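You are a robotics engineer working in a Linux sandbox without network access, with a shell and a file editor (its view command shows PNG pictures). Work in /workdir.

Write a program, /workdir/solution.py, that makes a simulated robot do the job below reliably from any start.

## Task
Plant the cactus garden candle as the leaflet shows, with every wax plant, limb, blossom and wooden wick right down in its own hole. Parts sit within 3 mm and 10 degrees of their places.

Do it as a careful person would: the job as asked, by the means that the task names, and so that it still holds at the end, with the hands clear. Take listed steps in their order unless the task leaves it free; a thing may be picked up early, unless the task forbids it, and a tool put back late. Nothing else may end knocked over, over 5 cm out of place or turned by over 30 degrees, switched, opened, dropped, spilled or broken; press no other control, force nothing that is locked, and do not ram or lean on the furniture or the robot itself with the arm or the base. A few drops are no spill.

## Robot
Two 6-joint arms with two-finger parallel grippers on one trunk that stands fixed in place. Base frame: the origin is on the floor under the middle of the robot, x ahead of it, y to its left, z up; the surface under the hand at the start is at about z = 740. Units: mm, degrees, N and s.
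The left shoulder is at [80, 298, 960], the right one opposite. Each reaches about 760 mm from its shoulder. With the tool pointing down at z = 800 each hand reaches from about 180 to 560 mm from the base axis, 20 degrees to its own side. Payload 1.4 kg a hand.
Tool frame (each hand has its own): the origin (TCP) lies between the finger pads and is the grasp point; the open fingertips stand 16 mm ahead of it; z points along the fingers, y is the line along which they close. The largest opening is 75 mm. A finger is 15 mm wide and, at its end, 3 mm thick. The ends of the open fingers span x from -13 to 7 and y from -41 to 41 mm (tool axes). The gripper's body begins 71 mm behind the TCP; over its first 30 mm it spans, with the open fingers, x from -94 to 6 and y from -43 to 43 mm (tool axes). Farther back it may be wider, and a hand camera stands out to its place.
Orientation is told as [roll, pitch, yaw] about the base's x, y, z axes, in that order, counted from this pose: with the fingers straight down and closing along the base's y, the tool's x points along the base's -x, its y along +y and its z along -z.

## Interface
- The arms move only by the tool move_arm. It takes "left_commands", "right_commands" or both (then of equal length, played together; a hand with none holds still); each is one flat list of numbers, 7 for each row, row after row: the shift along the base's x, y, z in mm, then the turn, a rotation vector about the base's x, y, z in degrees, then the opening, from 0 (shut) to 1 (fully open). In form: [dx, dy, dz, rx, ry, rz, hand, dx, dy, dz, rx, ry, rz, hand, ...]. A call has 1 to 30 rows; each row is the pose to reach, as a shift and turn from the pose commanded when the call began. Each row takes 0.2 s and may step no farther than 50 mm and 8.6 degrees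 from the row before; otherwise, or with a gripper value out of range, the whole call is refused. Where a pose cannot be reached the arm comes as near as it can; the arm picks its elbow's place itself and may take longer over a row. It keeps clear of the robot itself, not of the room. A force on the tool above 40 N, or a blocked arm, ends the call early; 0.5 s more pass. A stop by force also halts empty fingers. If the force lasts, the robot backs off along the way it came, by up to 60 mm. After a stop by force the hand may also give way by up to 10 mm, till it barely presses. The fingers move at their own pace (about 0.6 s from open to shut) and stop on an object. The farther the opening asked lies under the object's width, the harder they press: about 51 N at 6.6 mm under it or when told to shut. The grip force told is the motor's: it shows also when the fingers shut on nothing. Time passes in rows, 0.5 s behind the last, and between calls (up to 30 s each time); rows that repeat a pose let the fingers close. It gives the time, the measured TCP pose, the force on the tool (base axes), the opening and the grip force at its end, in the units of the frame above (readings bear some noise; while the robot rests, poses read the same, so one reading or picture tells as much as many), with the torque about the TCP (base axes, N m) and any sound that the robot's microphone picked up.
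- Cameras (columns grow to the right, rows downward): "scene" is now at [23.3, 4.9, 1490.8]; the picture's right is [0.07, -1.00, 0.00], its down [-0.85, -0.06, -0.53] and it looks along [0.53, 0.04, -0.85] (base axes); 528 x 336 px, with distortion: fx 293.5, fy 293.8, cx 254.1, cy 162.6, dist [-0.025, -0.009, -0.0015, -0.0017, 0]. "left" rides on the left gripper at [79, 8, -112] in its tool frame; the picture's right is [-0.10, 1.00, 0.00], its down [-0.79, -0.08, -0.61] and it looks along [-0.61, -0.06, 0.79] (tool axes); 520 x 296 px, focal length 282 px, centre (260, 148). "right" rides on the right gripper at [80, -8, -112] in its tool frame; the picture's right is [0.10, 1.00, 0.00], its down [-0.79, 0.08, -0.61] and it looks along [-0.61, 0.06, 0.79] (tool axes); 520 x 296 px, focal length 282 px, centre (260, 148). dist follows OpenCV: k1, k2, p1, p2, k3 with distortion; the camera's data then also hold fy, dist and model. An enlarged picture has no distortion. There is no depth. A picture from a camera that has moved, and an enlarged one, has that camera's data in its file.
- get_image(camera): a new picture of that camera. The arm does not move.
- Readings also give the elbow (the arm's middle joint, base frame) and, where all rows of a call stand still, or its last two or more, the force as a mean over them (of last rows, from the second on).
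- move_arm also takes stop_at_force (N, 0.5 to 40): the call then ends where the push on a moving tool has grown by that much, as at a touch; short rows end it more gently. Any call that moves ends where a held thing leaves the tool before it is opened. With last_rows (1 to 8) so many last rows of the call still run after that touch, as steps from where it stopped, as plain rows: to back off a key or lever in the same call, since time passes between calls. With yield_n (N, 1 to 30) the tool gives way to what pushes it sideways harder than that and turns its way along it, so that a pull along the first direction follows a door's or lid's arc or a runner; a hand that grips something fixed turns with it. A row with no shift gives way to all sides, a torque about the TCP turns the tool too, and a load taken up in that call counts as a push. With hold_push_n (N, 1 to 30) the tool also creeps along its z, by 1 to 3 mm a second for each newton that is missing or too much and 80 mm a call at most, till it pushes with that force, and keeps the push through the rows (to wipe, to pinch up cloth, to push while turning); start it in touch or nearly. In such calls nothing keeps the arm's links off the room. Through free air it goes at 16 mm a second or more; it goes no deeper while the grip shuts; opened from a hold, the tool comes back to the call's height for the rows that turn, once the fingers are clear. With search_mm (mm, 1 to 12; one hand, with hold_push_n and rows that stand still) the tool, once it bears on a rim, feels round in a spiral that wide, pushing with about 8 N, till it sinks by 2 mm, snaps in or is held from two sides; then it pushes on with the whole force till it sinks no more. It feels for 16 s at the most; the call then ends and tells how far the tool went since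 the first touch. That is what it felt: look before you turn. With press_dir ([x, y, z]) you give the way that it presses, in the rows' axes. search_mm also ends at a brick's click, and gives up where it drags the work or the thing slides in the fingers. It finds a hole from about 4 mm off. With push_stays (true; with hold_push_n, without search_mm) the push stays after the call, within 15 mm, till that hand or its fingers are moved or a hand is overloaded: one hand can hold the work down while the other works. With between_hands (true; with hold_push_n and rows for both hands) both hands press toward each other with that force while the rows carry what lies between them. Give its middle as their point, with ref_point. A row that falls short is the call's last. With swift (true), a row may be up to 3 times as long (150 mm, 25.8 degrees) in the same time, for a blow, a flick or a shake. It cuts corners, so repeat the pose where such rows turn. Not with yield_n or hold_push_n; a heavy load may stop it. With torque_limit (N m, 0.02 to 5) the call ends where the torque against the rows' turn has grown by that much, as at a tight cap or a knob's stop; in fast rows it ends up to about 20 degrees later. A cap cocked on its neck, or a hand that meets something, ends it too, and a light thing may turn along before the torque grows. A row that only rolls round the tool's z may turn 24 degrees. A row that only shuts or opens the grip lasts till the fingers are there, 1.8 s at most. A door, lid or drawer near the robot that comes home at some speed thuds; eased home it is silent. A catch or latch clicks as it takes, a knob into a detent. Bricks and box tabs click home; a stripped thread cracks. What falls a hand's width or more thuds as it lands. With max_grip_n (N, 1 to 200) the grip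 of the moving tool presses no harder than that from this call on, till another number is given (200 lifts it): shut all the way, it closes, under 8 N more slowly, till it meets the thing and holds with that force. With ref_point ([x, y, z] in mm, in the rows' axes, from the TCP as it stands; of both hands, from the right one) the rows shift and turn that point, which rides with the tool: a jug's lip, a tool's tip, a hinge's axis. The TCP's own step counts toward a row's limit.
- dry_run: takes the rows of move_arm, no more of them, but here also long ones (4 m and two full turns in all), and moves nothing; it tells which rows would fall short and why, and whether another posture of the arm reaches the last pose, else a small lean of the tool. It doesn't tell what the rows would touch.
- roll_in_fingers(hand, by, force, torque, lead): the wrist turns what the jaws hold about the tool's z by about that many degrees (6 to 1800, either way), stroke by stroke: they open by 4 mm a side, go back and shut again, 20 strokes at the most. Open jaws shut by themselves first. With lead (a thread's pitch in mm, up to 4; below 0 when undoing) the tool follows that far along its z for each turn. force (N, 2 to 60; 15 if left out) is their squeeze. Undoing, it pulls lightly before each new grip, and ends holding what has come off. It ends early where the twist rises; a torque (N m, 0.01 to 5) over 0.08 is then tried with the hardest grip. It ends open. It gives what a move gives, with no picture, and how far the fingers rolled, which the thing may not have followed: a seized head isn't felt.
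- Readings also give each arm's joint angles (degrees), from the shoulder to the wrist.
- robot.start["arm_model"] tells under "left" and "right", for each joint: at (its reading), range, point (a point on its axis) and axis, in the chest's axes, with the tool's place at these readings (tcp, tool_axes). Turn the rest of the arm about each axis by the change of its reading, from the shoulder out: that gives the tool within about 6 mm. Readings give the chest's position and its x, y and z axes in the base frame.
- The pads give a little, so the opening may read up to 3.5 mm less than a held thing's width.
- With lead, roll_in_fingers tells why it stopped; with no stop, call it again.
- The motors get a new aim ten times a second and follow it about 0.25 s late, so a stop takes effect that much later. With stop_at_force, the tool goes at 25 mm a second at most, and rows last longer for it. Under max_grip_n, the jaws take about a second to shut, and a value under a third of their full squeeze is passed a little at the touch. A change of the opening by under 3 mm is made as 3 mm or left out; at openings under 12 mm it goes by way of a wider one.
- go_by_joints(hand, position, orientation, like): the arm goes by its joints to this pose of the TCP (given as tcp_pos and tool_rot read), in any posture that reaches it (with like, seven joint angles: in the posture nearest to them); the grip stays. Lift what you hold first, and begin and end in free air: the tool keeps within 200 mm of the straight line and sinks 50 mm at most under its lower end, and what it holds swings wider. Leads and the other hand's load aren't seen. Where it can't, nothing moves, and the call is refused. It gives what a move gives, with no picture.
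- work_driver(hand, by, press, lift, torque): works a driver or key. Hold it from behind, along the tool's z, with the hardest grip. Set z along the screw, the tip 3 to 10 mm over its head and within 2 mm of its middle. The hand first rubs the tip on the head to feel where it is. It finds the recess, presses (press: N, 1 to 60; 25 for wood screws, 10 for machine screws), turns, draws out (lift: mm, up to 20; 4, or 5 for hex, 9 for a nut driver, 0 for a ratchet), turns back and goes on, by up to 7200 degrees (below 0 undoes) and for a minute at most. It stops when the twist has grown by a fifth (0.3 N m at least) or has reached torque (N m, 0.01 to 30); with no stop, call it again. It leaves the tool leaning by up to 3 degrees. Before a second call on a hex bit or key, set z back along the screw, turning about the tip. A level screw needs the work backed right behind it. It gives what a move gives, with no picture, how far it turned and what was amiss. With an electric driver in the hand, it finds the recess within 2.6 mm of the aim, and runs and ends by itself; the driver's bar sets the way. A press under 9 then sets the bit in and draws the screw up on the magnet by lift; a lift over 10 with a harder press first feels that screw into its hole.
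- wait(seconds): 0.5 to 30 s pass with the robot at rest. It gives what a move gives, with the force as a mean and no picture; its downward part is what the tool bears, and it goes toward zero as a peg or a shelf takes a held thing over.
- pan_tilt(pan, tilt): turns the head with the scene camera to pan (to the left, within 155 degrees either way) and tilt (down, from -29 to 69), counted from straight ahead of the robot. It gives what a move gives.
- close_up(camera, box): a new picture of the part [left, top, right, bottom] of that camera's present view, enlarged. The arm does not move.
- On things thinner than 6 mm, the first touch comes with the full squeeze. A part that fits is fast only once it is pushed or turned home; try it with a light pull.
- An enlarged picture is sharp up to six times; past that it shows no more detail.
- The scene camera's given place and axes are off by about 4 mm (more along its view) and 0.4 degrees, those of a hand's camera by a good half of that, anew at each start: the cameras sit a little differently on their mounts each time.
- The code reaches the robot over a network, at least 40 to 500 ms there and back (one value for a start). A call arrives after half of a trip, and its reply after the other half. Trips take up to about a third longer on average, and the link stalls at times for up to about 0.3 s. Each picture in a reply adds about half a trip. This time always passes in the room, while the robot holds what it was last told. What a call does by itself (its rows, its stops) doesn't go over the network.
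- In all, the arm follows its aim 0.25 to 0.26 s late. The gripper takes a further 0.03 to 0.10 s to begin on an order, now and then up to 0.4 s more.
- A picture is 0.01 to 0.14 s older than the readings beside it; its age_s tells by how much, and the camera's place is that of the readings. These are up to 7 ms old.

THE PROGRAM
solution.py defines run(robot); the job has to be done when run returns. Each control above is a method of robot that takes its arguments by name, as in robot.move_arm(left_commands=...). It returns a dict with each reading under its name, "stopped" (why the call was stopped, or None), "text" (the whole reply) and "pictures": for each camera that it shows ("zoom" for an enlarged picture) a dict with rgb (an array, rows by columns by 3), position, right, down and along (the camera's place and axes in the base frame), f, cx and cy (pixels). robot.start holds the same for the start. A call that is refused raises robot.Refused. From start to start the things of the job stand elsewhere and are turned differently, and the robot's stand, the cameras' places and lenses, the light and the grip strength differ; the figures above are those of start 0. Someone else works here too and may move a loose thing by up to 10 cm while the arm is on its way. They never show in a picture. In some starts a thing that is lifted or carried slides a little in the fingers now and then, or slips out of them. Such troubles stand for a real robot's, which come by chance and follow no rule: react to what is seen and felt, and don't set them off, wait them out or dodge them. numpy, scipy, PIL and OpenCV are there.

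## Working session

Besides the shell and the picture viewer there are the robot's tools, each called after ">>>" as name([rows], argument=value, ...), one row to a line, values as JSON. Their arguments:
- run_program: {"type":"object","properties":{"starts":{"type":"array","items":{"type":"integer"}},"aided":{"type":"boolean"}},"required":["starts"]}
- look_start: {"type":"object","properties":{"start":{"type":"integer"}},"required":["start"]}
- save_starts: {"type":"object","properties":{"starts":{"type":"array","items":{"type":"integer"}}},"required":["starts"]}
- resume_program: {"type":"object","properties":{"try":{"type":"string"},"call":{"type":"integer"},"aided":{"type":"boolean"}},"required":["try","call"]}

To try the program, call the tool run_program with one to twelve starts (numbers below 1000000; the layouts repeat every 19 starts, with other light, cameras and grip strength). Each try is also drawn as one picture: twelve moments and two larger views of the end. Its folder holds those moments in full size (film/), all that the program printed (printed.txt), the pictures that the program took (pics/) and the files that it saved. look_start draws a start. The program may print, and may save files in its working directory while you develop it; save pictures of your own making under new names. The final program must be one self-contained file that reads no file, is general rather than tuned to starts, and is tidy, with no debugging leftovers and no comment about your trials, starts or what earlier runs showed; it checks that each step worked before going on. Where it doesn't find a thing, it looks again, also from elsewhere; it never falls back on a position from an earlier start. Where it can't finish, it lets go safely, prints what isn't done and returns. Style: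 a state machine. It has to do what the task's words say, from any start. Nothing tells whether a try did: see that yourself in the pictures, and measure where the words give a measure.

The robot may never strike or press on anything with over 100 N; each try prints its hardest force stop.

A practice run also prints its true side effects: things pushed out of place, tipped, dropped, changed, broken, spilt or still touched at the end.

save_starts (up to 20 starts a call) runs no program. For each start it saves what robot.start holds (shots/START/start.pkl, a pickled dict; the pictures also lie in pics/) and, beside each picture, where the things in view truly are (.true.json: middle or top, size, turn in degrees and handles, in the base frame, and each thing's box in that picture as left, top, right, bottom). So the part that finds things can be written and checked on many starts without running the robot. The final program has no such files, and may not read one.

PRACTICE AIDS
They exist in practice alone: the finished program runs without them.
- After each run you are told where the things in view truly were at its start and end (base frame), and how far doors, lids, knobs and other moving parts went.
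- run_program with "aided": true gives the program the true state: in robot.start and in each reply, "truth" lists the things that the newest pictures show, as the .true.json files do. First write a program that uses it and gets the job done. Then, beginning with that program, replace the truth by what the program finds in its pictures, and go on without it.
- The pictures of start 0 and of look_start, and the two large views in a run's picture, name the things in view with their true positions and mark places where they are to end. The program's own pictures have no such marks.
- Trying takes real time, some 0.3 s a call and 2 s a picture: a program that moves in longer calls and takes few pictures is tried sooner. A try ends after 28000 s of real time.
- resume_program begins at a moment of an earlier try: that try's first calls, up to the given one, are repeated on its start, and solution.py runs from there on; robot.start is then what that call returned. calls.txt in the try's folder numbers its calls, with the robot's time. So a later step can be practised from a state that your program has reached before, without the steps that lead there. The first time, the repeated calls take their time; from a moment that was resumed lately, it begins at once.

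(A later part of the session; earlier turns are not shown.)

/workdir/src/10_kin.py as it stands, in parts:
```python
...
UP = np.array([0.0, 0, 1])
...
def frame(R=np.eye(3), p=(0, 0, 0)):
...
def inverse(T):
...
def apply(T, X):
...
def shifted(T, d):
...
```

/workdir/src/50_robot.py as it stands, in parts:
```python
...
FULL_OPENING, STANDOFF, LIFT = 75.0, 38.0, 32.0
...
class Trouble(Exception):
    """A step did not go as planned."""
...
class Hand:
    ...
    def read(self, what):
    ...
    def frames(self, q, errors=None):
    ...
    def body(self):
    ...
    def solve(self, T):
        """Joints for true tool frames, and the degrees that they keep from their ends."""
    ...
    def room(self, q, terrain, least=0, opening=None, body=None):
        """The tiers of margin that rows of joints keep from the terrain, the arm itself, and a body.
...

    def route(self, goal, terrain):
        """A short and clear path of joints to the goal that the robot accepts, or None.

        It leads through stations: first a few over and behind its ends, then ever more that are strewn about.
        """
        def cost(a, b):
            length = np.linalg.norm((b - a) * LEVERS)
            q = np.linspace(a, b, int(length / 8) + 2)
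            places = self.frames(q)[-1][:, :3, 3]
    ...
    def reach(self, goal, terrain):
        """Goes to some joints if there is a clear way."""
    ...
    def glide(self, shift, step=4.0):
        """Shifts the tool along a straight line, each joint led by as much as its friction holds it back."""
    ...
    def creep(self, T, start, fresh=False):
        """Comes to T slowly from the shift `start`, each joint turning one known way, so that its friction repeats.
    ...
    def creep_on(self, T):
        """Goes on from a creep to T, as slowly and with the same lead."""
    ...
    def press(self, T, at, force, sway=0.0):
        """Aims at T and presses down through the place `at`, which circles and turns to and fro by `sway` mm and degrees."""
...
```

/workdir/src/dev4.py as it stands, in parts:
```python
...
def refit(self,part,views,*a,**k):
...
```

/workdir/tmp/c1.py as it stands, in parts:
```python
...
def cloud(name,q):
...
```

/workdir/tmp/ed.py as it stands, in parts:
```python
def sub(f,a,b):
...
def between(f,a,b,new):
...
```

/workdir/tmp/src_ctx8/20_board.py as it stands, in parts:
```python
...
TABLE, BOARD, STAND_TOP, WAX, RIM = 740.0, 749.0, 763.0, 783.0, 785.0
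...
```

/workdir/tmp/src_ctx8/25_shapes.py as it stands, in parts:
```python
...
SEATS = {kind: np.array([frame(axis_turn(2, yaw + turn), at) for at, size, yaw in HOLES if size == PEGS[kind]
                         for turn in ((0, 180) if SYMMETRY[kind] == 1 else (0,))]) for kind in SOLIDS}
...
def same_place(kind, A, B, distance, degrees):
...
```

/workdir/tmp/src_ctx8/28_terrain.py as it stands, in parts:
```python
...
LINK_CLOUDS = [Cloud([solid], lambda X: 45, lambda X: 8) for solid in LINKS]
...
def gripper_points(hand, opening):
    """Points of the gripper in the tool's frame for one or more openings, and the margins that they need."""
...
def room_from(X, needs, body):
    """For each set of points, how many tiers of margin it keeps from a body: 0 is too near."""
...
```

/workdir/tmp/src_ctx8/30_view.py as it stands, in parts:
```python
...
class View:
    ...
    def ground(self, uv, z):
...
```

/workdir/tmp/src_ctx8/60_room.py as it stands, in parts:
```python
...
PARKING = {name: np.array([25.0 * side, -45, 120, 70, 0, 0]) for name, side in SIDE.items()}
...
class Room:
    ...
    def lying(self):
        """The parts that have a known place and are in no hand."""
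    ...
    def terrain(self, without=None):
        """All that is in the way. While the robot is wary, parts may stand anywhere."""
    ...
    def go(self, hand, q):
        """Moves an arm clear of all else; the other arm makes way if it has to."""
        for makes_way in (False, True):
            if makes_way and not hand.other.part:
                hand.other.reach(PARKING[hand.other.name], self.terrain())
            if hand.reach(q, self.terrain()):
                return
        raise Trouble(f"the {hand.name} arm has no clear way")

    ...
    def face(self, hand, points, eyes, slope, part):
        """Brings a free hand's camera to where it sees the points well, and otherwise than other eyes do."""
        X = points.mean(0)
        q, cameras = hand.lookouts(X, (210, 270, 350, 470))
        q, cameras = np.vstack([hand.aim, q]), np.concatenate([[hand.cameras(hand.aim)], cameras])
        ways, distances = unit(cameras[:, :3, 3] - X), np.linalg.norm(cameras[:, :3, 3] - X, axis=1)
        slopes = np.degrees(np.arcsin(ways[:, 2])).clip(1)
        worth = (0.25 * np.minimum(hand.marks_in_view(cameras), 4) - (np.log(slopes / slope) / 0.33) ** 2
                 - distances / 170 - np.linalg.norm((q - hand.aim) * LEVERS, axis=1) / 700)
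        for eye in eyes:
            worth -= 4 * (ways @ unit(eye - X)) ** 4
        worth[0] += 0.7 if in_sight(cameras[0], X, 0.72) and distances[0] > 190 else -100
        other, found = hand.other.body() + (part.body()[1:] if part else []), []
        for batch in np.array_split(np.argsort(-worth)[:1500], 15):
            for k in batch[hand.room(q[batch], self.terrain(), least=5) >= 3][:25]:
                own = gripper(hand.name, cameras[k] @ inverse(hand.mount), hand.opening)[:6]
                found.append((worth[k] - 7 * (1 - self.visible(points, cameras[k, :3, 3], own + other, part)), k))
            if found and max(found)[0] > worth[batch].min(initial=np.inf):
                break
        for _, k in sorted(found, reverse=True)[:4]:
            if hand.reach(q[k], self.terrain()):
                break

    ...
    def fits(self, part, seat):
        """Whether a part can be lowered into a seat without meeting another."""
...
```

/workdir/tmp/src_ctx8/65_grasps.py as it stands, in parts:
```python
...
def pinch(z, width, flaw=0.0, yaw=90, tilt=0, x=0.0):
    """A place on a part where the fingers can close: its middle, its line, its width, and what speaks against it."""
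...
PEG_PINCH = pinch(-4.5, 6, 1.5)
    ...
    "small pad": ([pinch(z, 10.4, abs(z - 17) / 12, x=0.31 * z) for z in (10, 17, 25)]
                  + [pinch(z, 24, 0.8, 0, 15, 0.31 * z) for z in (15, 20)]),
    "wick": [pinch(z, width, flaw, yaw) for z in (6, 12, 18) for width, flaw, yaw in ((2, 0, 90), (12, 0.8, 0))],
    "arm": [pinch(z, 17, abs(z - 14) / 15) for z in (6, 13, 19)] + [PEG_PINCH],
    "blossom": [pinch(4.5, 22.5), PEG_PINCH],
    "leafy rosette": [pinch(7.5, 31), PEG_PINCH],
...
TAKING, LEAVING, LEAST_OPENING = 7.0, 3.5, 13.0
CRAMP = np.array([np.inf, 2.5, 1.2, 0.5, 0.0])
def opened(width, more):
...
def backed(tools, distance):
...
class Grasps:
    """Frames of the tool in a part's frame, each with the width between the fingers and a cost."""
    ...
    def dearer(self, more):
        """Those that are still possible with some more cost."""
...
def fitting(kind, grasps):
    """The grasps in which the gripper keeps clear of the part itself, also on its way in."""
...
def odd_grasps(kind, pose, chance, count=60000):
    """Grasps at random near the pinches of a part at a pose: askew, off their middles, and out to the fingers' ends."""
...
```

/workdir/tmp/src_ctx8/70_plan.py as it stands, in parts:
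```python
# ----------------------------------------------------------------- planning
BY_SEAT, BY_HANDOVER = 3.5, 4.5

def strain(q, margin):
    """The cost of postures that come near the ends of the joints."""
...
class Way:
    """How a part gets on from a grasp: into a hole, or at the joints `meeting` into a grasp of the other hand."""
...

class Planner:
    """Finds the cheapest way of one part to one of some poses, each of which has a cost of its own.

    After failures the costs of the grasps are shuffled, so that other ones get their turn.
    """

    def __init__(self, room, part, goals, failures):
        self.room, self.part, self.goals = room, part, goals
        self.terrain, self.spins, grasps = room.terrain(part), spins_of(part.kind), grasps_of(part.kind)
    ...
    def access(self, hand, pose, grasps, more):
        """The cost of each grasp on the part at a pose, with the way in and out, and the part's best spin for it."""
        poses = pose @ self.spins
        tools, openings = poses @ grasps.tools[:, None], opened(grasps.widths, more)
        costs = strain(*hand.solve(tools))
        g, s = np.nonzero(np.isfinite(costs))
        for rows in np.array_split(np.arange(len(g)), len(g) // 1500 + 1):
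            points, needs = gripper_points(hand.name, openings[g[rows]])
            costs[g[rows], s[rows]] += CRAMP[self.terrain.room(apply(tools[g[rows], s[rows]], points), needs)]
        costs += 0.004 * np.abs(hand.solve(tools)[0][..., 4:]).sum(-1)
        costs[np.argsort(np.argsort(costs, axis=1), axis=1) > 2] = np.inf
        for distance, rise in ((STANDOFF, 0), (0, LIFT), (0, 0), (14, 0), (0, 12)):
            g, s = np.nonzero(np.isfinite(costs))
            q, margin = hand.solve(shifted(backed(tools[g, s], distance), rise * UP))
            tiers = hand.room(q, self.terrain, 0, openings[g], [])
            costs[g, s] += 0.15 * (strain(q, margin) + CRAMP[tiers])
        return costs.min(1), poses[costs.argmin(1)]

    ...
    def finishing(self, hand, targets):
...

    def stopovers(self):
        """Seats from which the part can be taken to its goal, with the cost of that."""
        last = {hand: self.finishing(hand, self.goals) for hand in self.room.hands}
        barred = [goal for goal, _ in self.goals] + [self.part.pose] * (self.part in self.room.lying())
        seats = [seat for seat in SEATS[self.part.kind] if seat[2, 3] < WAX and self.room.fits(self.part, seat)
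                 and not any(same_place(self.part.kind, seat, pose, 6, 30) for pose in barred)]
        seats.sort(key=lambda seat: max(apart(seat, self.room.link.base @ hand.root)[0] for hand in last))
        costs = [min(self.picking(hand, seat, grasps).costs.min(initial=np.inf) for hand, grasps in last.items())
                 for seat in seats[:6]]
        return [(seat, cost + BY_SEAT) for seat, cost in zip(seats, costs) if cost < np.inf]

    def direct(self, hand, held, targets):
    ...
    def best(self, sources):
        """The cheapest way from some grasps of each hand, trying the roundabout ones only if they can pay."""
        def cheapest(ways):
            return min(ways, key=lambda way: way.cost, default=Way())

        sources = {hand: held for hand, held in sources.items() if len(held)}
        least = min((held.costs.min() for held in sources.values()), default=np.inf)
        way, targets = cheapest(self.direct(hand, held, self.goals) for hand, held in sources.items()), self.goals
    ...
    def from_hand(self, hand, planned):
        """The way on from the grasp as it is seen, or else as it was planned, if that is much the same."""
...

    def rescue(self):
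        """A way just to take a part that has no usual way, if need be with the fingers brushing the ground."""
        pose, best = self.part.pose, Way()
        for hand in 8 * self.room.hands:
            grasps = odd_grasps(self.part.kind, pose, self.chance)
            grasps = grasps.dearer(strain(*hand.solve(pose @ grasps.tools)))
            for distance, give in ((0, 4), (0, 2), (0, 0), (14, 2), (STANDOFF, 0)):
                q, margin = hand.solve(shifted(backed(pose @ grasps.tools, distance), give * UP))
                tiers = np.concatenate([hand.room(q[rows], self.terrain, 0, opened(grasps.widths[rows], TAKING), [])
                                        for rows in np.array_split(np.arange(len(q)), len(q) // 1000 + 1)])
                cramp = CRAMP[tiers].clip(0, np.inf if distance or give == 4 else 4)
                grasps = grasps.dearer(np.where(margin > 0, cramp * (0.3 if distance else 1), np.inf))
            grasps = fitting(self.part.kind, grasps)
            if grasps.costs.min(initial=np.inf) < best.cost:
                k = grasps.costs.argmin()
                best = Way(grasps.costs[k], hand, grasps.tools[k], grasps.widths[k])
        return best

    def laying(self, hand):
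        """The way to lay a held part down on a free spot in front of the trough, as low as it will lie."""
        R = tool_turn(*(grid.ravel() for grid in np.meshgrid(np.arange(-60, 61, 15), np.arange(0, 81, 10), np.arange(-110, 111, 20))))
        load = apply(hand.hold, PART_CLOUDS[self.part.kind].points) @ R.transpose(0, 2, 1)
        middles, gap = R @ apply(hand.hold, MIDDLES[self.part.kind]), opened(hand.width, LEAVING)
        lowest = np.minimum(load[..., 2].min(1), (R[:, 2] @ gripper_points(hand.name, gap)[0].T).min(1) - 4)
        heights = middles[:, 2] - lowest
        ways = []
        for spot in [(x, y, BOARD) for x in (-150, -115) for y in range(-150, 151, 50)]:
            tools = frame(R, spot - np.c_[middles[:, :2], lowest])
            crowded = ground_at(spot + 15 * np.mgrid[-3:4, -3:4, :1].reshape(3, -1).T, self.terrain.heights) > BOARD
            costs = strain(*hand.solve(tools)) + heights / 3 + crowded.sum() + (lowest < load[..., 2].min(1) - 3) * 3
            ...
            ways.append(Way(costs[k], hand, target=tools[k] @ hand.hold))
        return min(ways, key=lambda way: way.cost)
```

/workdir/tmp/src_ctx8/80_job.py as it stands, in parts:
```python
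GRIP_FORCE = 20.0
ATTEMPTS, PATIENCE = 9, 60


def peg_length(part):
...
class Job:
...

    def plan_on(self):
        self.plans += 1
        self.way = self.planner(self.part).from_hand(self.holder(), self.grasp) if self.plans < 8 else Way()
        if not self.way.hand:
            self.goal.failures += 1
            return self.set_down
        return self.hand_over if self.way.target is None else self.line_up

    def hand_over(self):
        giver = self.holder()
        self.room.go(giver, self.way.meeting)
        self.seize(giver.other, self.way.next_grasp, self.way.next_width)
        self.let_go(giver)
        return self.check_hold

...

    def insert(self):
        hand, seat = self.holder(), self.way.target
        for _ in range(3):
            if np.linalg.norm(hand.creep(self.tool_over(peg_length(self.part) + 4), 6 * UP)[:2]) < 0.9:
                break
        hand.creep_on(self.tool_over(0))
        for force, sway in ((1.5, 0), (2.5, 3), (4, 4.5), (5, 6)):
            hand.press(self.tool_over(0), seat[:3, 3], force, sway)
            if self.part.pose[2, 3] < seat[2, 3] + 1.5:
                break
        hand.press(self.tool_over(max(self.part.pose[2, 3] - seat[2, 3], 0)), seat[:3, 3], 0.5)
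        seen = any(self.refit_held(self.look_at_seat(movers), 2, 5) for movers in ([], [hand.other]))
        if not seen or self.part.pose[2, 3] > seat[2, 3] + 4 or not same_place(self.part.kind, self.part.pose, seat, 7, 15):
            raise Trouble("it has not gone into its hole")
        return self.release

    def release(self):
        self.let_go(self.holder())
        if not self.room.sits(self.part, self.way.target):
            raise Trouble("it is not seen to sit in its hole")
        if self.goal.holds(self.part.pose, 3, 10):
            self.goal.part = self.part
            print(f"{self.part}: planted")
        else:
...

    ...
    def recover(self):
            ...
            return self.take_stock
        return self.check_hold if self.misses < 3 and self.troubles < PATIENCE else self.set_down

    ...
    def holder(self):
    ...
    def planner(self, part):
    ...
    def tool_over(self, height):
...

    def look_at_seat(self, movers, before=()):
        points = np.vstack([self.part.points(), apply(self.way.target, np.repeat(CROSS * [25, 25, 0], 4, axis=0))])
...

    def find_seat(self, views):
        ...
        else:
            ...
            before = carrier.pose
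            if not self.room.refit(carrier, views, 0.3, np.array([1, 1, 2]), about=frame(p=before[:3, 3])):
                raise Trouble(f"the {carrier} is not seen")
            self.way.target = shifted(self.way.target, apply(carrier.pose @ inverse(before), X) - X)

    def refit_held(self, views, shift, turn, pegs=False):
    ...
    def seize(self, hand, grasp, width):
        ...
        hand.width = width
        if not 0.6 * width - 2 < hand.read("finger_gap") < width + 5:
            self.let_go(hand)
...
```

```bash
cd /workdir; cp -r src tmp/src_ctx9; cat tmp/ed.py; cat > tmp/x.py <<'E'
exec(open('/workdir/tmp/ed.py').read())
# --- room between the arms
sub('50_robot.py','''    def route(self, goal, terrain):''','''    def aloof(self, q):
        """Whether rows of joints leave the other arm room to work."""
        *frames, tools = self.frames(q)
        X = [apply(T, cloud.points) for T, cloud in zip(frames, LINK_CLOUDS)]
        X.append(apply(tools, gripper_points(self.name, self.opening)[0]))
        return room_from(np.concatenate(X, axis=1), 9, self.other.body()) > 0

    def route(self, goal, terrain):''')
sub('60_room.py','''        for makes_way in (False, True):
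            if makes_way and not hand.other.part:
                hand.other.reach(PARKING[hand.other.name], self.terrain())
            if hand.reach(q, self.terrain()):
                return
''','''        for makes_way in (not hand.aloof(q[None])[0], True):
            if makes_way and not hand.other.part:
                hand.other.reach(PARKING[hand.other.name], self.terrain())
            if hand.reach(q, self.terrain()):
                return
''')
sub('60_room.py','''            for k in batch[hand.room(q[batch], self.terrain(), least=5) >= 3][:25]:''',
'''            for k in batch[(hand.room(q[batch], self.terrain(), least=5) >= 3) & hand.aloof(q[batch])][:25]:''')
# --- grasps
sub('65_grasps.py','''pinch(z, 24, 0.8, 0, 15, 0.31 * z)''','''pinch(z, 24, 2.5, 0, 15, 0.31 * z)''')
sub('65_grasps.py','''for z in (6, 12, 18) for width''','''for z in (-6, 0, 6, 12, 18) for width''')
sub('65_grasps.py','''[pinch(4.5, 22.5), PEG_PINCH]''','''[pinch(4.5, 22.5), pinch(5.5, 22.5, 0.4), PEG_PINCH]''')
sub('70_plan.py','''        for distance, rise in ((STANDOFF, 0), (0, LIFT), (0, 0), (14, 0), (0, 12)):
            g, s = np.nonzero(np.isfinite(costs))
            q, margin = hand.solve(shifted(backed(tools[g, s], distance), rise * UP))
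            tiers = hand.room(q, self.terrain, 0, openings[g], [])
''','''        for distance, rise in ((STANDOFF, 0), (0, LIFT), (0, 0), (14, 0), (0, 12)):
            g, s = np.nonzero(np.isfinite(costs))
            q, margin = hand.solve(shifted(backed(tools[g, s], distance), rise * UP))
            tiers = hand.room(q, self.terrain, 0, (openings if distance else (grasps.widths - 2).clip(0))[g], [])
''')
between('70_plan.py','    def rescue(self):','    def laying(self','''    def to_stand(self, hand):
        """The way to put a held part back into a free stand."""
        return self.direct(hand, Grasps([inverse(hand.hold)], [hand.width], [0]), [(seat, 0) for seat in self.free_stands()])

    def rescue(self):
        """A way to take a part that has no usual way, if need be with the fingers brushing the ground."""
        pose, sources = self.part.pose, {}
        for hand in self.room.hands:
            found = []
            for _ in range(8):
                grasps = odd_grasps(self.part.kind, pose, self.chance)
                grasps = grasps.dearer(strain(*hand.solve(pose @ grasps.tools)))
                for distance, give in ((0, 4), (0, 2), (0, 0), (14, 2), (STANDOFF, 0)):
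                    q, margin = hand.solve(shifted(backed(pose @ grasps.tools, distance), give * UP))
                    tiers = np.concatenate([hand.room(q[rows], self.terrain, 0, opened(grasps.widths[rows], TAKING), [])
                                            for rows in np.array_split(np.arange(len(q)), len(q) // 1000 + 1)])
                    cramp = CRAMP[tiers].clip(0, np.inf if distance or give == 4 else 4)
                    grasps = grasps.dearer(np.where(margin > 0, cramp * (0.3 if distance else 1), np.inf))
                grasps = fitting(self.part.kind, grasps)
                found += zip(grasps.tools, grasps.widths, grasps.costs)
            if found:
                sources[hand] = Grasps(*zip(*sorted(found, key=lambda entry: entry[2])[:300]))
        takings = [Way(held.costs[0] + DEAD_END, hand, held.tools[0], held.widths[0]) for hand, held in sources.items()]
        return cheapest(takings + [self.best(sources)])

''')
sub('70_plan.py','''        def cheapest(ways):
            return min(ways, key=lambda way: way.cost, default=Way())

''','')
sub('70_plan.py','''class Planner:''','''def cheapest(ways):
    return min(ways, key=lambda way: way.cost, default=Way())


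class Planner:''')
sub('70_plan.py','''        return min(ways, key=lambda way: way.cost)
''','''        return cheapest(ways)
''')
sub('70_plan.py','BY_SEAT, BY_HANDOVER = 3.5, 4.5','BY_SEAT, BY_HANDOVER, DEAD_END = 3.5, 4.5, 30.0')
between('70_plan.py','    def stopovers(self):','        seats.sort(key','''    def free_stands(self):
        return [seat for seat in SEATS[self.part.kind] if seat[2, 3] < WAX and self.room.fits(self.part, seat)]

    def stopovers(self):
        """Seats from which the part can be taken to its goal, with the cost of that."""
        last = {hand: self.finishing(hand, self.goals) for hand in self.room.hands}
        seats = [seat for seat in self.free_stands()
                 if self.part not in self.room.lying() or not same_place(self.part.kind, seat, self.part.pose, 6, 30)]
''')
# --- the job
between('80_job.py','    def plan_on(self):','    def hand_over','''    def plan_on(self):
        hand, planner, self.way = self.holder(), self.planner(self.part), Way()
        self.plans += 1
        if self.plans < 8 and self.misses < 4:
            self.way = planner.from_hand(hand, self.grasp)
        if not self.way.hand:
            self.goal.failures += 1
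            self.way = planner.to_stand(hand) if self.plans < 12 else Way()
        if not self.way.hand:
            return self.set_down
        return self.hand_over if self.way.target is None else self.line_up

''')
between('80_job.py','    def insert(self):','    def release(self):','''    def insert(self):
        hand, seat, peg = self.holder(), self.way.target, peg_length(self.part)
        for _ in range(3):
            if np.linalg.norm(hand.creep(self.tool_over(peg + 3), 6 * UP)[:2]) < 0.9:
                break
        hand.creep_on(self.tool_over(peg - 2))
        for force, sway in SEEKING[self.part.kind == "wick":]:
            hand.press(self.tool_over(np.clip(self.height(), peg - 2, peg)), seat[:3, 3], force, sway)
            if self.height() < peg - 3:
                break
        for force, sway in SINKING if self.height() < peg - 1.5 else ():
            hand.press(self.tool_over(0), seat[:3, 3], force, sway)
            if self.height() < 1.6:
                break
        hand.press(self.tool_over(max(self.height(), 0)), seat[:3, 3], 0.5)
        if -3 < self.height() < 4.5:
            any(self.refit_held(self.look_at_seat(movers), 2, 5) for movers in ([], [hand.other]))
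        if not -3 < self.height() < 4.5 or not same_place(self.part.kind, self.part.pose, seat, 7, 15):
            hand.glide((peg + 6 - self.height()) * UP)
            raise Trouble("it has not gone into its hole")
        return self.release

''')
sub('80_job.py','''ATTEMPTS, PATIENCE = 9, 60
''','''ATTEMPTS, PATIENCE = 12, 80
# Pushes in newtons and sways in millimetres with which a peg finds its hole, and then goes down in it.
SEEKING = (1.5, 0), (0.8, 2.5), (0.8, 4), (1.0, 5.5)
SINKING = (1.5, 0), (1.5, 2), (2.5, 3)
''')
sub('80_job.py','''    def look_at_seat(self''','''    def height(self):
        return self.part.pose[2, 3] - self.way.target[2, 3]

    def look_at_seat(self''')
sub('80_job.py','''self.misses < 3 and self.troubles < PATIENCE''','''self.misses < 7 and self.troubles < PATIENCE''')
sub('80_job.py','''            if not self.room.refit(carrier, views, 0.3, np.array([1, 1, 2]), about=frame(p=before[:3, 3])):
                raise''','''            carrier.doubtful = not self.room.refit(carrier, views, 0.3, np.array([1, 1, 2]), about=frame(p=before[:3, 3]))
            if carrier.doubtful:
                self.misses += 1
                raise''')
sub('80_job.py','''< width + 5:''','''< width + 2.5:''')
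E
python3 tmp/x.py; sh build.sh src/dev3.py src/dev4.py tmp/e.py; cat tmp/p1.py; cat tmp/q6.py
```

```text
def sub(f,a,b):
    f='/workdir/src/'+f; s=open(f).read(); assert s.count(a)==1,(f,a,s.count(a)); open(f,'w').write(s.replace(a,b))
def between(f,a,b,new):
    f='/workdir/src/'+f; s=open(f).read(); assert s.count(a)==1,(f,a,s.count(a)); i=s.index(a); j=s.index(b,i) if b else len(s); open(f,'w').write(s[:i]+new+s[j:])
exec(open('tmp/lib.py').read())
def runof(k): return sorted(glob.glob(f'runs/02[234]_start{k}/state.pkl'))[-1].split('/')[1]
def lean(T): return np.degrees(np.arccos(-T[2,2]))
def simulate(k,only=None):
    room=stateroom(runof(k)); goals=leaflet_goals(); out=[]
    for goal in goals:
        t=time.process_time(); cands=[p for p in room.parts if str(p)==goal.name and all(g.part is not p for g in goals)]; kind=cands[0].kind; P=goal.poses(kind)[0][0]
        if only and not re.search(only,goal.name): part=cands[0]; part.pose=P; goal.part=part; continue
        ways=[(Planner(room,p,goal.poses(kind),0).from_rest(),p) for p in cands]
        way,part=min(ways,key=lambda e:e[0].cost); txt='%.1f '%way.cost; cost=way.cost
        for n in range(6):
            if way.hand is None: txt+='FAIL'; cost=99; break
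            h=way.hand
            if h.part is None: txt+='%s%.0f/w%.0f'%(h.name[0].upper(),lean(part.pose@way.grasp),way.width)
            if way.target is not None:
                h.part=None; part.pose=way.target; txt+='>%.0f'%lean(part.pose@way.grasp)
                if apart(part.pose,P)[0]<3:
                    if SYMMETRY[part.kind]==2 and apart(part.pose,P)[1]>90: txt+=' flipped'
                    break
                txt+=' seat(%d,%d) '%tuple(part.pose[:2,3]); way=Planner(room,part,goal.poses(kind),0).from_rest()
            else:
                h.part=None; o=h.other; o.part=part; o.hold=inverse(way.next_grasp); o.width=way.next_width; part.pose=h.frames(way.meeting)[-1]@inverse(way.grasp)
                txt+=' PASS w%.0f'%o.width; way=Planner(room,part,goal.poses(kind),0).from_hand(o,way.next_grasp)
        for h in room.hands: h.part=None
        part.pose=P; goal.part=part
        if cost>LIMIT: out.append(f"{goal.name.split(' ',1)[1] if 'ros' not in goal.name and 'bloss' not in goal.name else goal.name.split()[0]}: {txt} [{time.process_time()-t:.0f}s]")
    print(k,int(room.link.base[0,3]),'; '.join(out),flush=True)
LIMIT=8
if __name__=='__main__':
    for k in sys.argv[2:]: simulate(int(k),sys.argv[1])
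    import resource; print('mem',resource.getrusage(0).ru_maxrss/1000)
exec(open('tmp/lib.py').read())
def runof(k): return sorted(glob.glob(f'runs/02[234]_start{k}/state.pkl'))[-1].split('/')[1]
def lean(T): return np.degrees(np.arccos(-T[2,2]))
for k,name in ((3,'green trunk'),(3,'teal small barrel'),(10,'green trunk'),(15,'green large barrel')):
    room=stateroom(runof(k)); goals=leaflet_goals()
    for g in goals:
        p=next(p for p in room.parts if str(p)==g.name and all(x.part is not p for x in goals))
        if g.name==name: break
        p.pose=g.place; g.part=p
    t=time.process_time(); P=Planner(room,p,g.poses(p.kind),0); w=P.rescue(); print(k,name,'%.1f [%.0fs]'%(w.cost,time.process_time()-t))
    if not w.hand: continue
    h=w.hand; T=p.pose@w.grasp; q,m=h.solve(T); pts=apply(T,gripper_points(h.name,opened(w.width,TAKING))[0])
    print('  lean %.0f tilt %.0f w %.0f margin %.1f low %.1f'%(lean(T),np.degrees(np.arcsin(T[2,1])),w.width,m,(pts[:,2]-ground_at(pts)).min()),q.round(),'tips in part',apply(w.grasp,[0,0,16.]),'middle in tool',apply(inverse(w.grasp),[0,0,11.5]))
    h.part=p; h.hold=inverse(w.grasp); h.width=w.width; h.opening=w.width; put(h,q)
    ways=np.array([LIFT*UP,8*UP-STANDOFF*T[:3,2]]); print('  exits',h.room(h.solve(shifted(np.array([T]*2),ways))[0],room.terrain()))
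    t=time.process_time(); P=Planner(room,p,g.poses(p.kind),0); w2=P.from_hand(h,w.grasp); print('  on',w2.cost,w2.target is not None,'[%.0fs]'%(time.process_time()-t))
    t=time.process_time(); w3=P.laying(h); print('  lay',w3.cost,w3.target[:3,3],w3.target[:3,2],'[%.1fs]'%(time.process_time()-t))
```

```bash
cd /workdir; export OMP_NUM_THREADS=1; (timeout 570 python3 tmp/p1.py 'blossom|small pad|wick' 0 1 2 3 4 5 6 7 8 > tmp/a.txt 2>&1 &  timeout 570 python3 tmp/p1.py 'blossom|small pad|wick' 9 10 11 12 13 14 15 16 17 18 > tmp/b.txt 2>&1; wait); cat tmp/a.txt tmp/b.txt
```

```text
0 -554 
1 -612 small pad: 18.4 R46/w24 PASS w10 PASS w24>61 [6s]; yellow: 13.6 R0/w22>0 seat(-150,-200) L60/w22>60 [1s]
2 -498 orange: 9.4 R1/w22 PASS w22>67 [2s]
3 -619 small pad: 10.7 L0/w10>0 seat(-55,275) L61/w24>61 [1s]
4 -521 
5 -564 pink: 9.5 L8/w22 PASS w22>67 [1s]
6 -620 pink: 11.2 L1/w22 PASS w22>75 [1s]
7 -513 
8 -566 
mem 310.3
9 -512 
10 -607 small pad: 10.5 L1/w10>0 seat(-55,275) L61/w24>61 [1s]; orange: 13.5 R0/w22>0 seat(-150,-200) L60/w22>60 [1s]
11 -611 small pad: 11.4 L1/w10>0 seat(-55,275) L61/w24>61 [5s]
/workdir/tmp/p1.py:3: RuntimeWarning: invalid value encountered in arccos
  def lean(T): return np.degrees(np.arccos(-T[2,2]))
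12 -511 
13 -562 
14 -608 small pad: 10.5 L0/w10>0 seat(-55,275) L61/w24>61 [1s]
15 -563 small pad: 10.0 L0/w10>0 seat(-55,200) R54/w24>54 [5s]
16 -570 
17 -509 pink: 9.4 L16/w22 PASS w22>38 [2s]
18 -564 
mem 312.08
```

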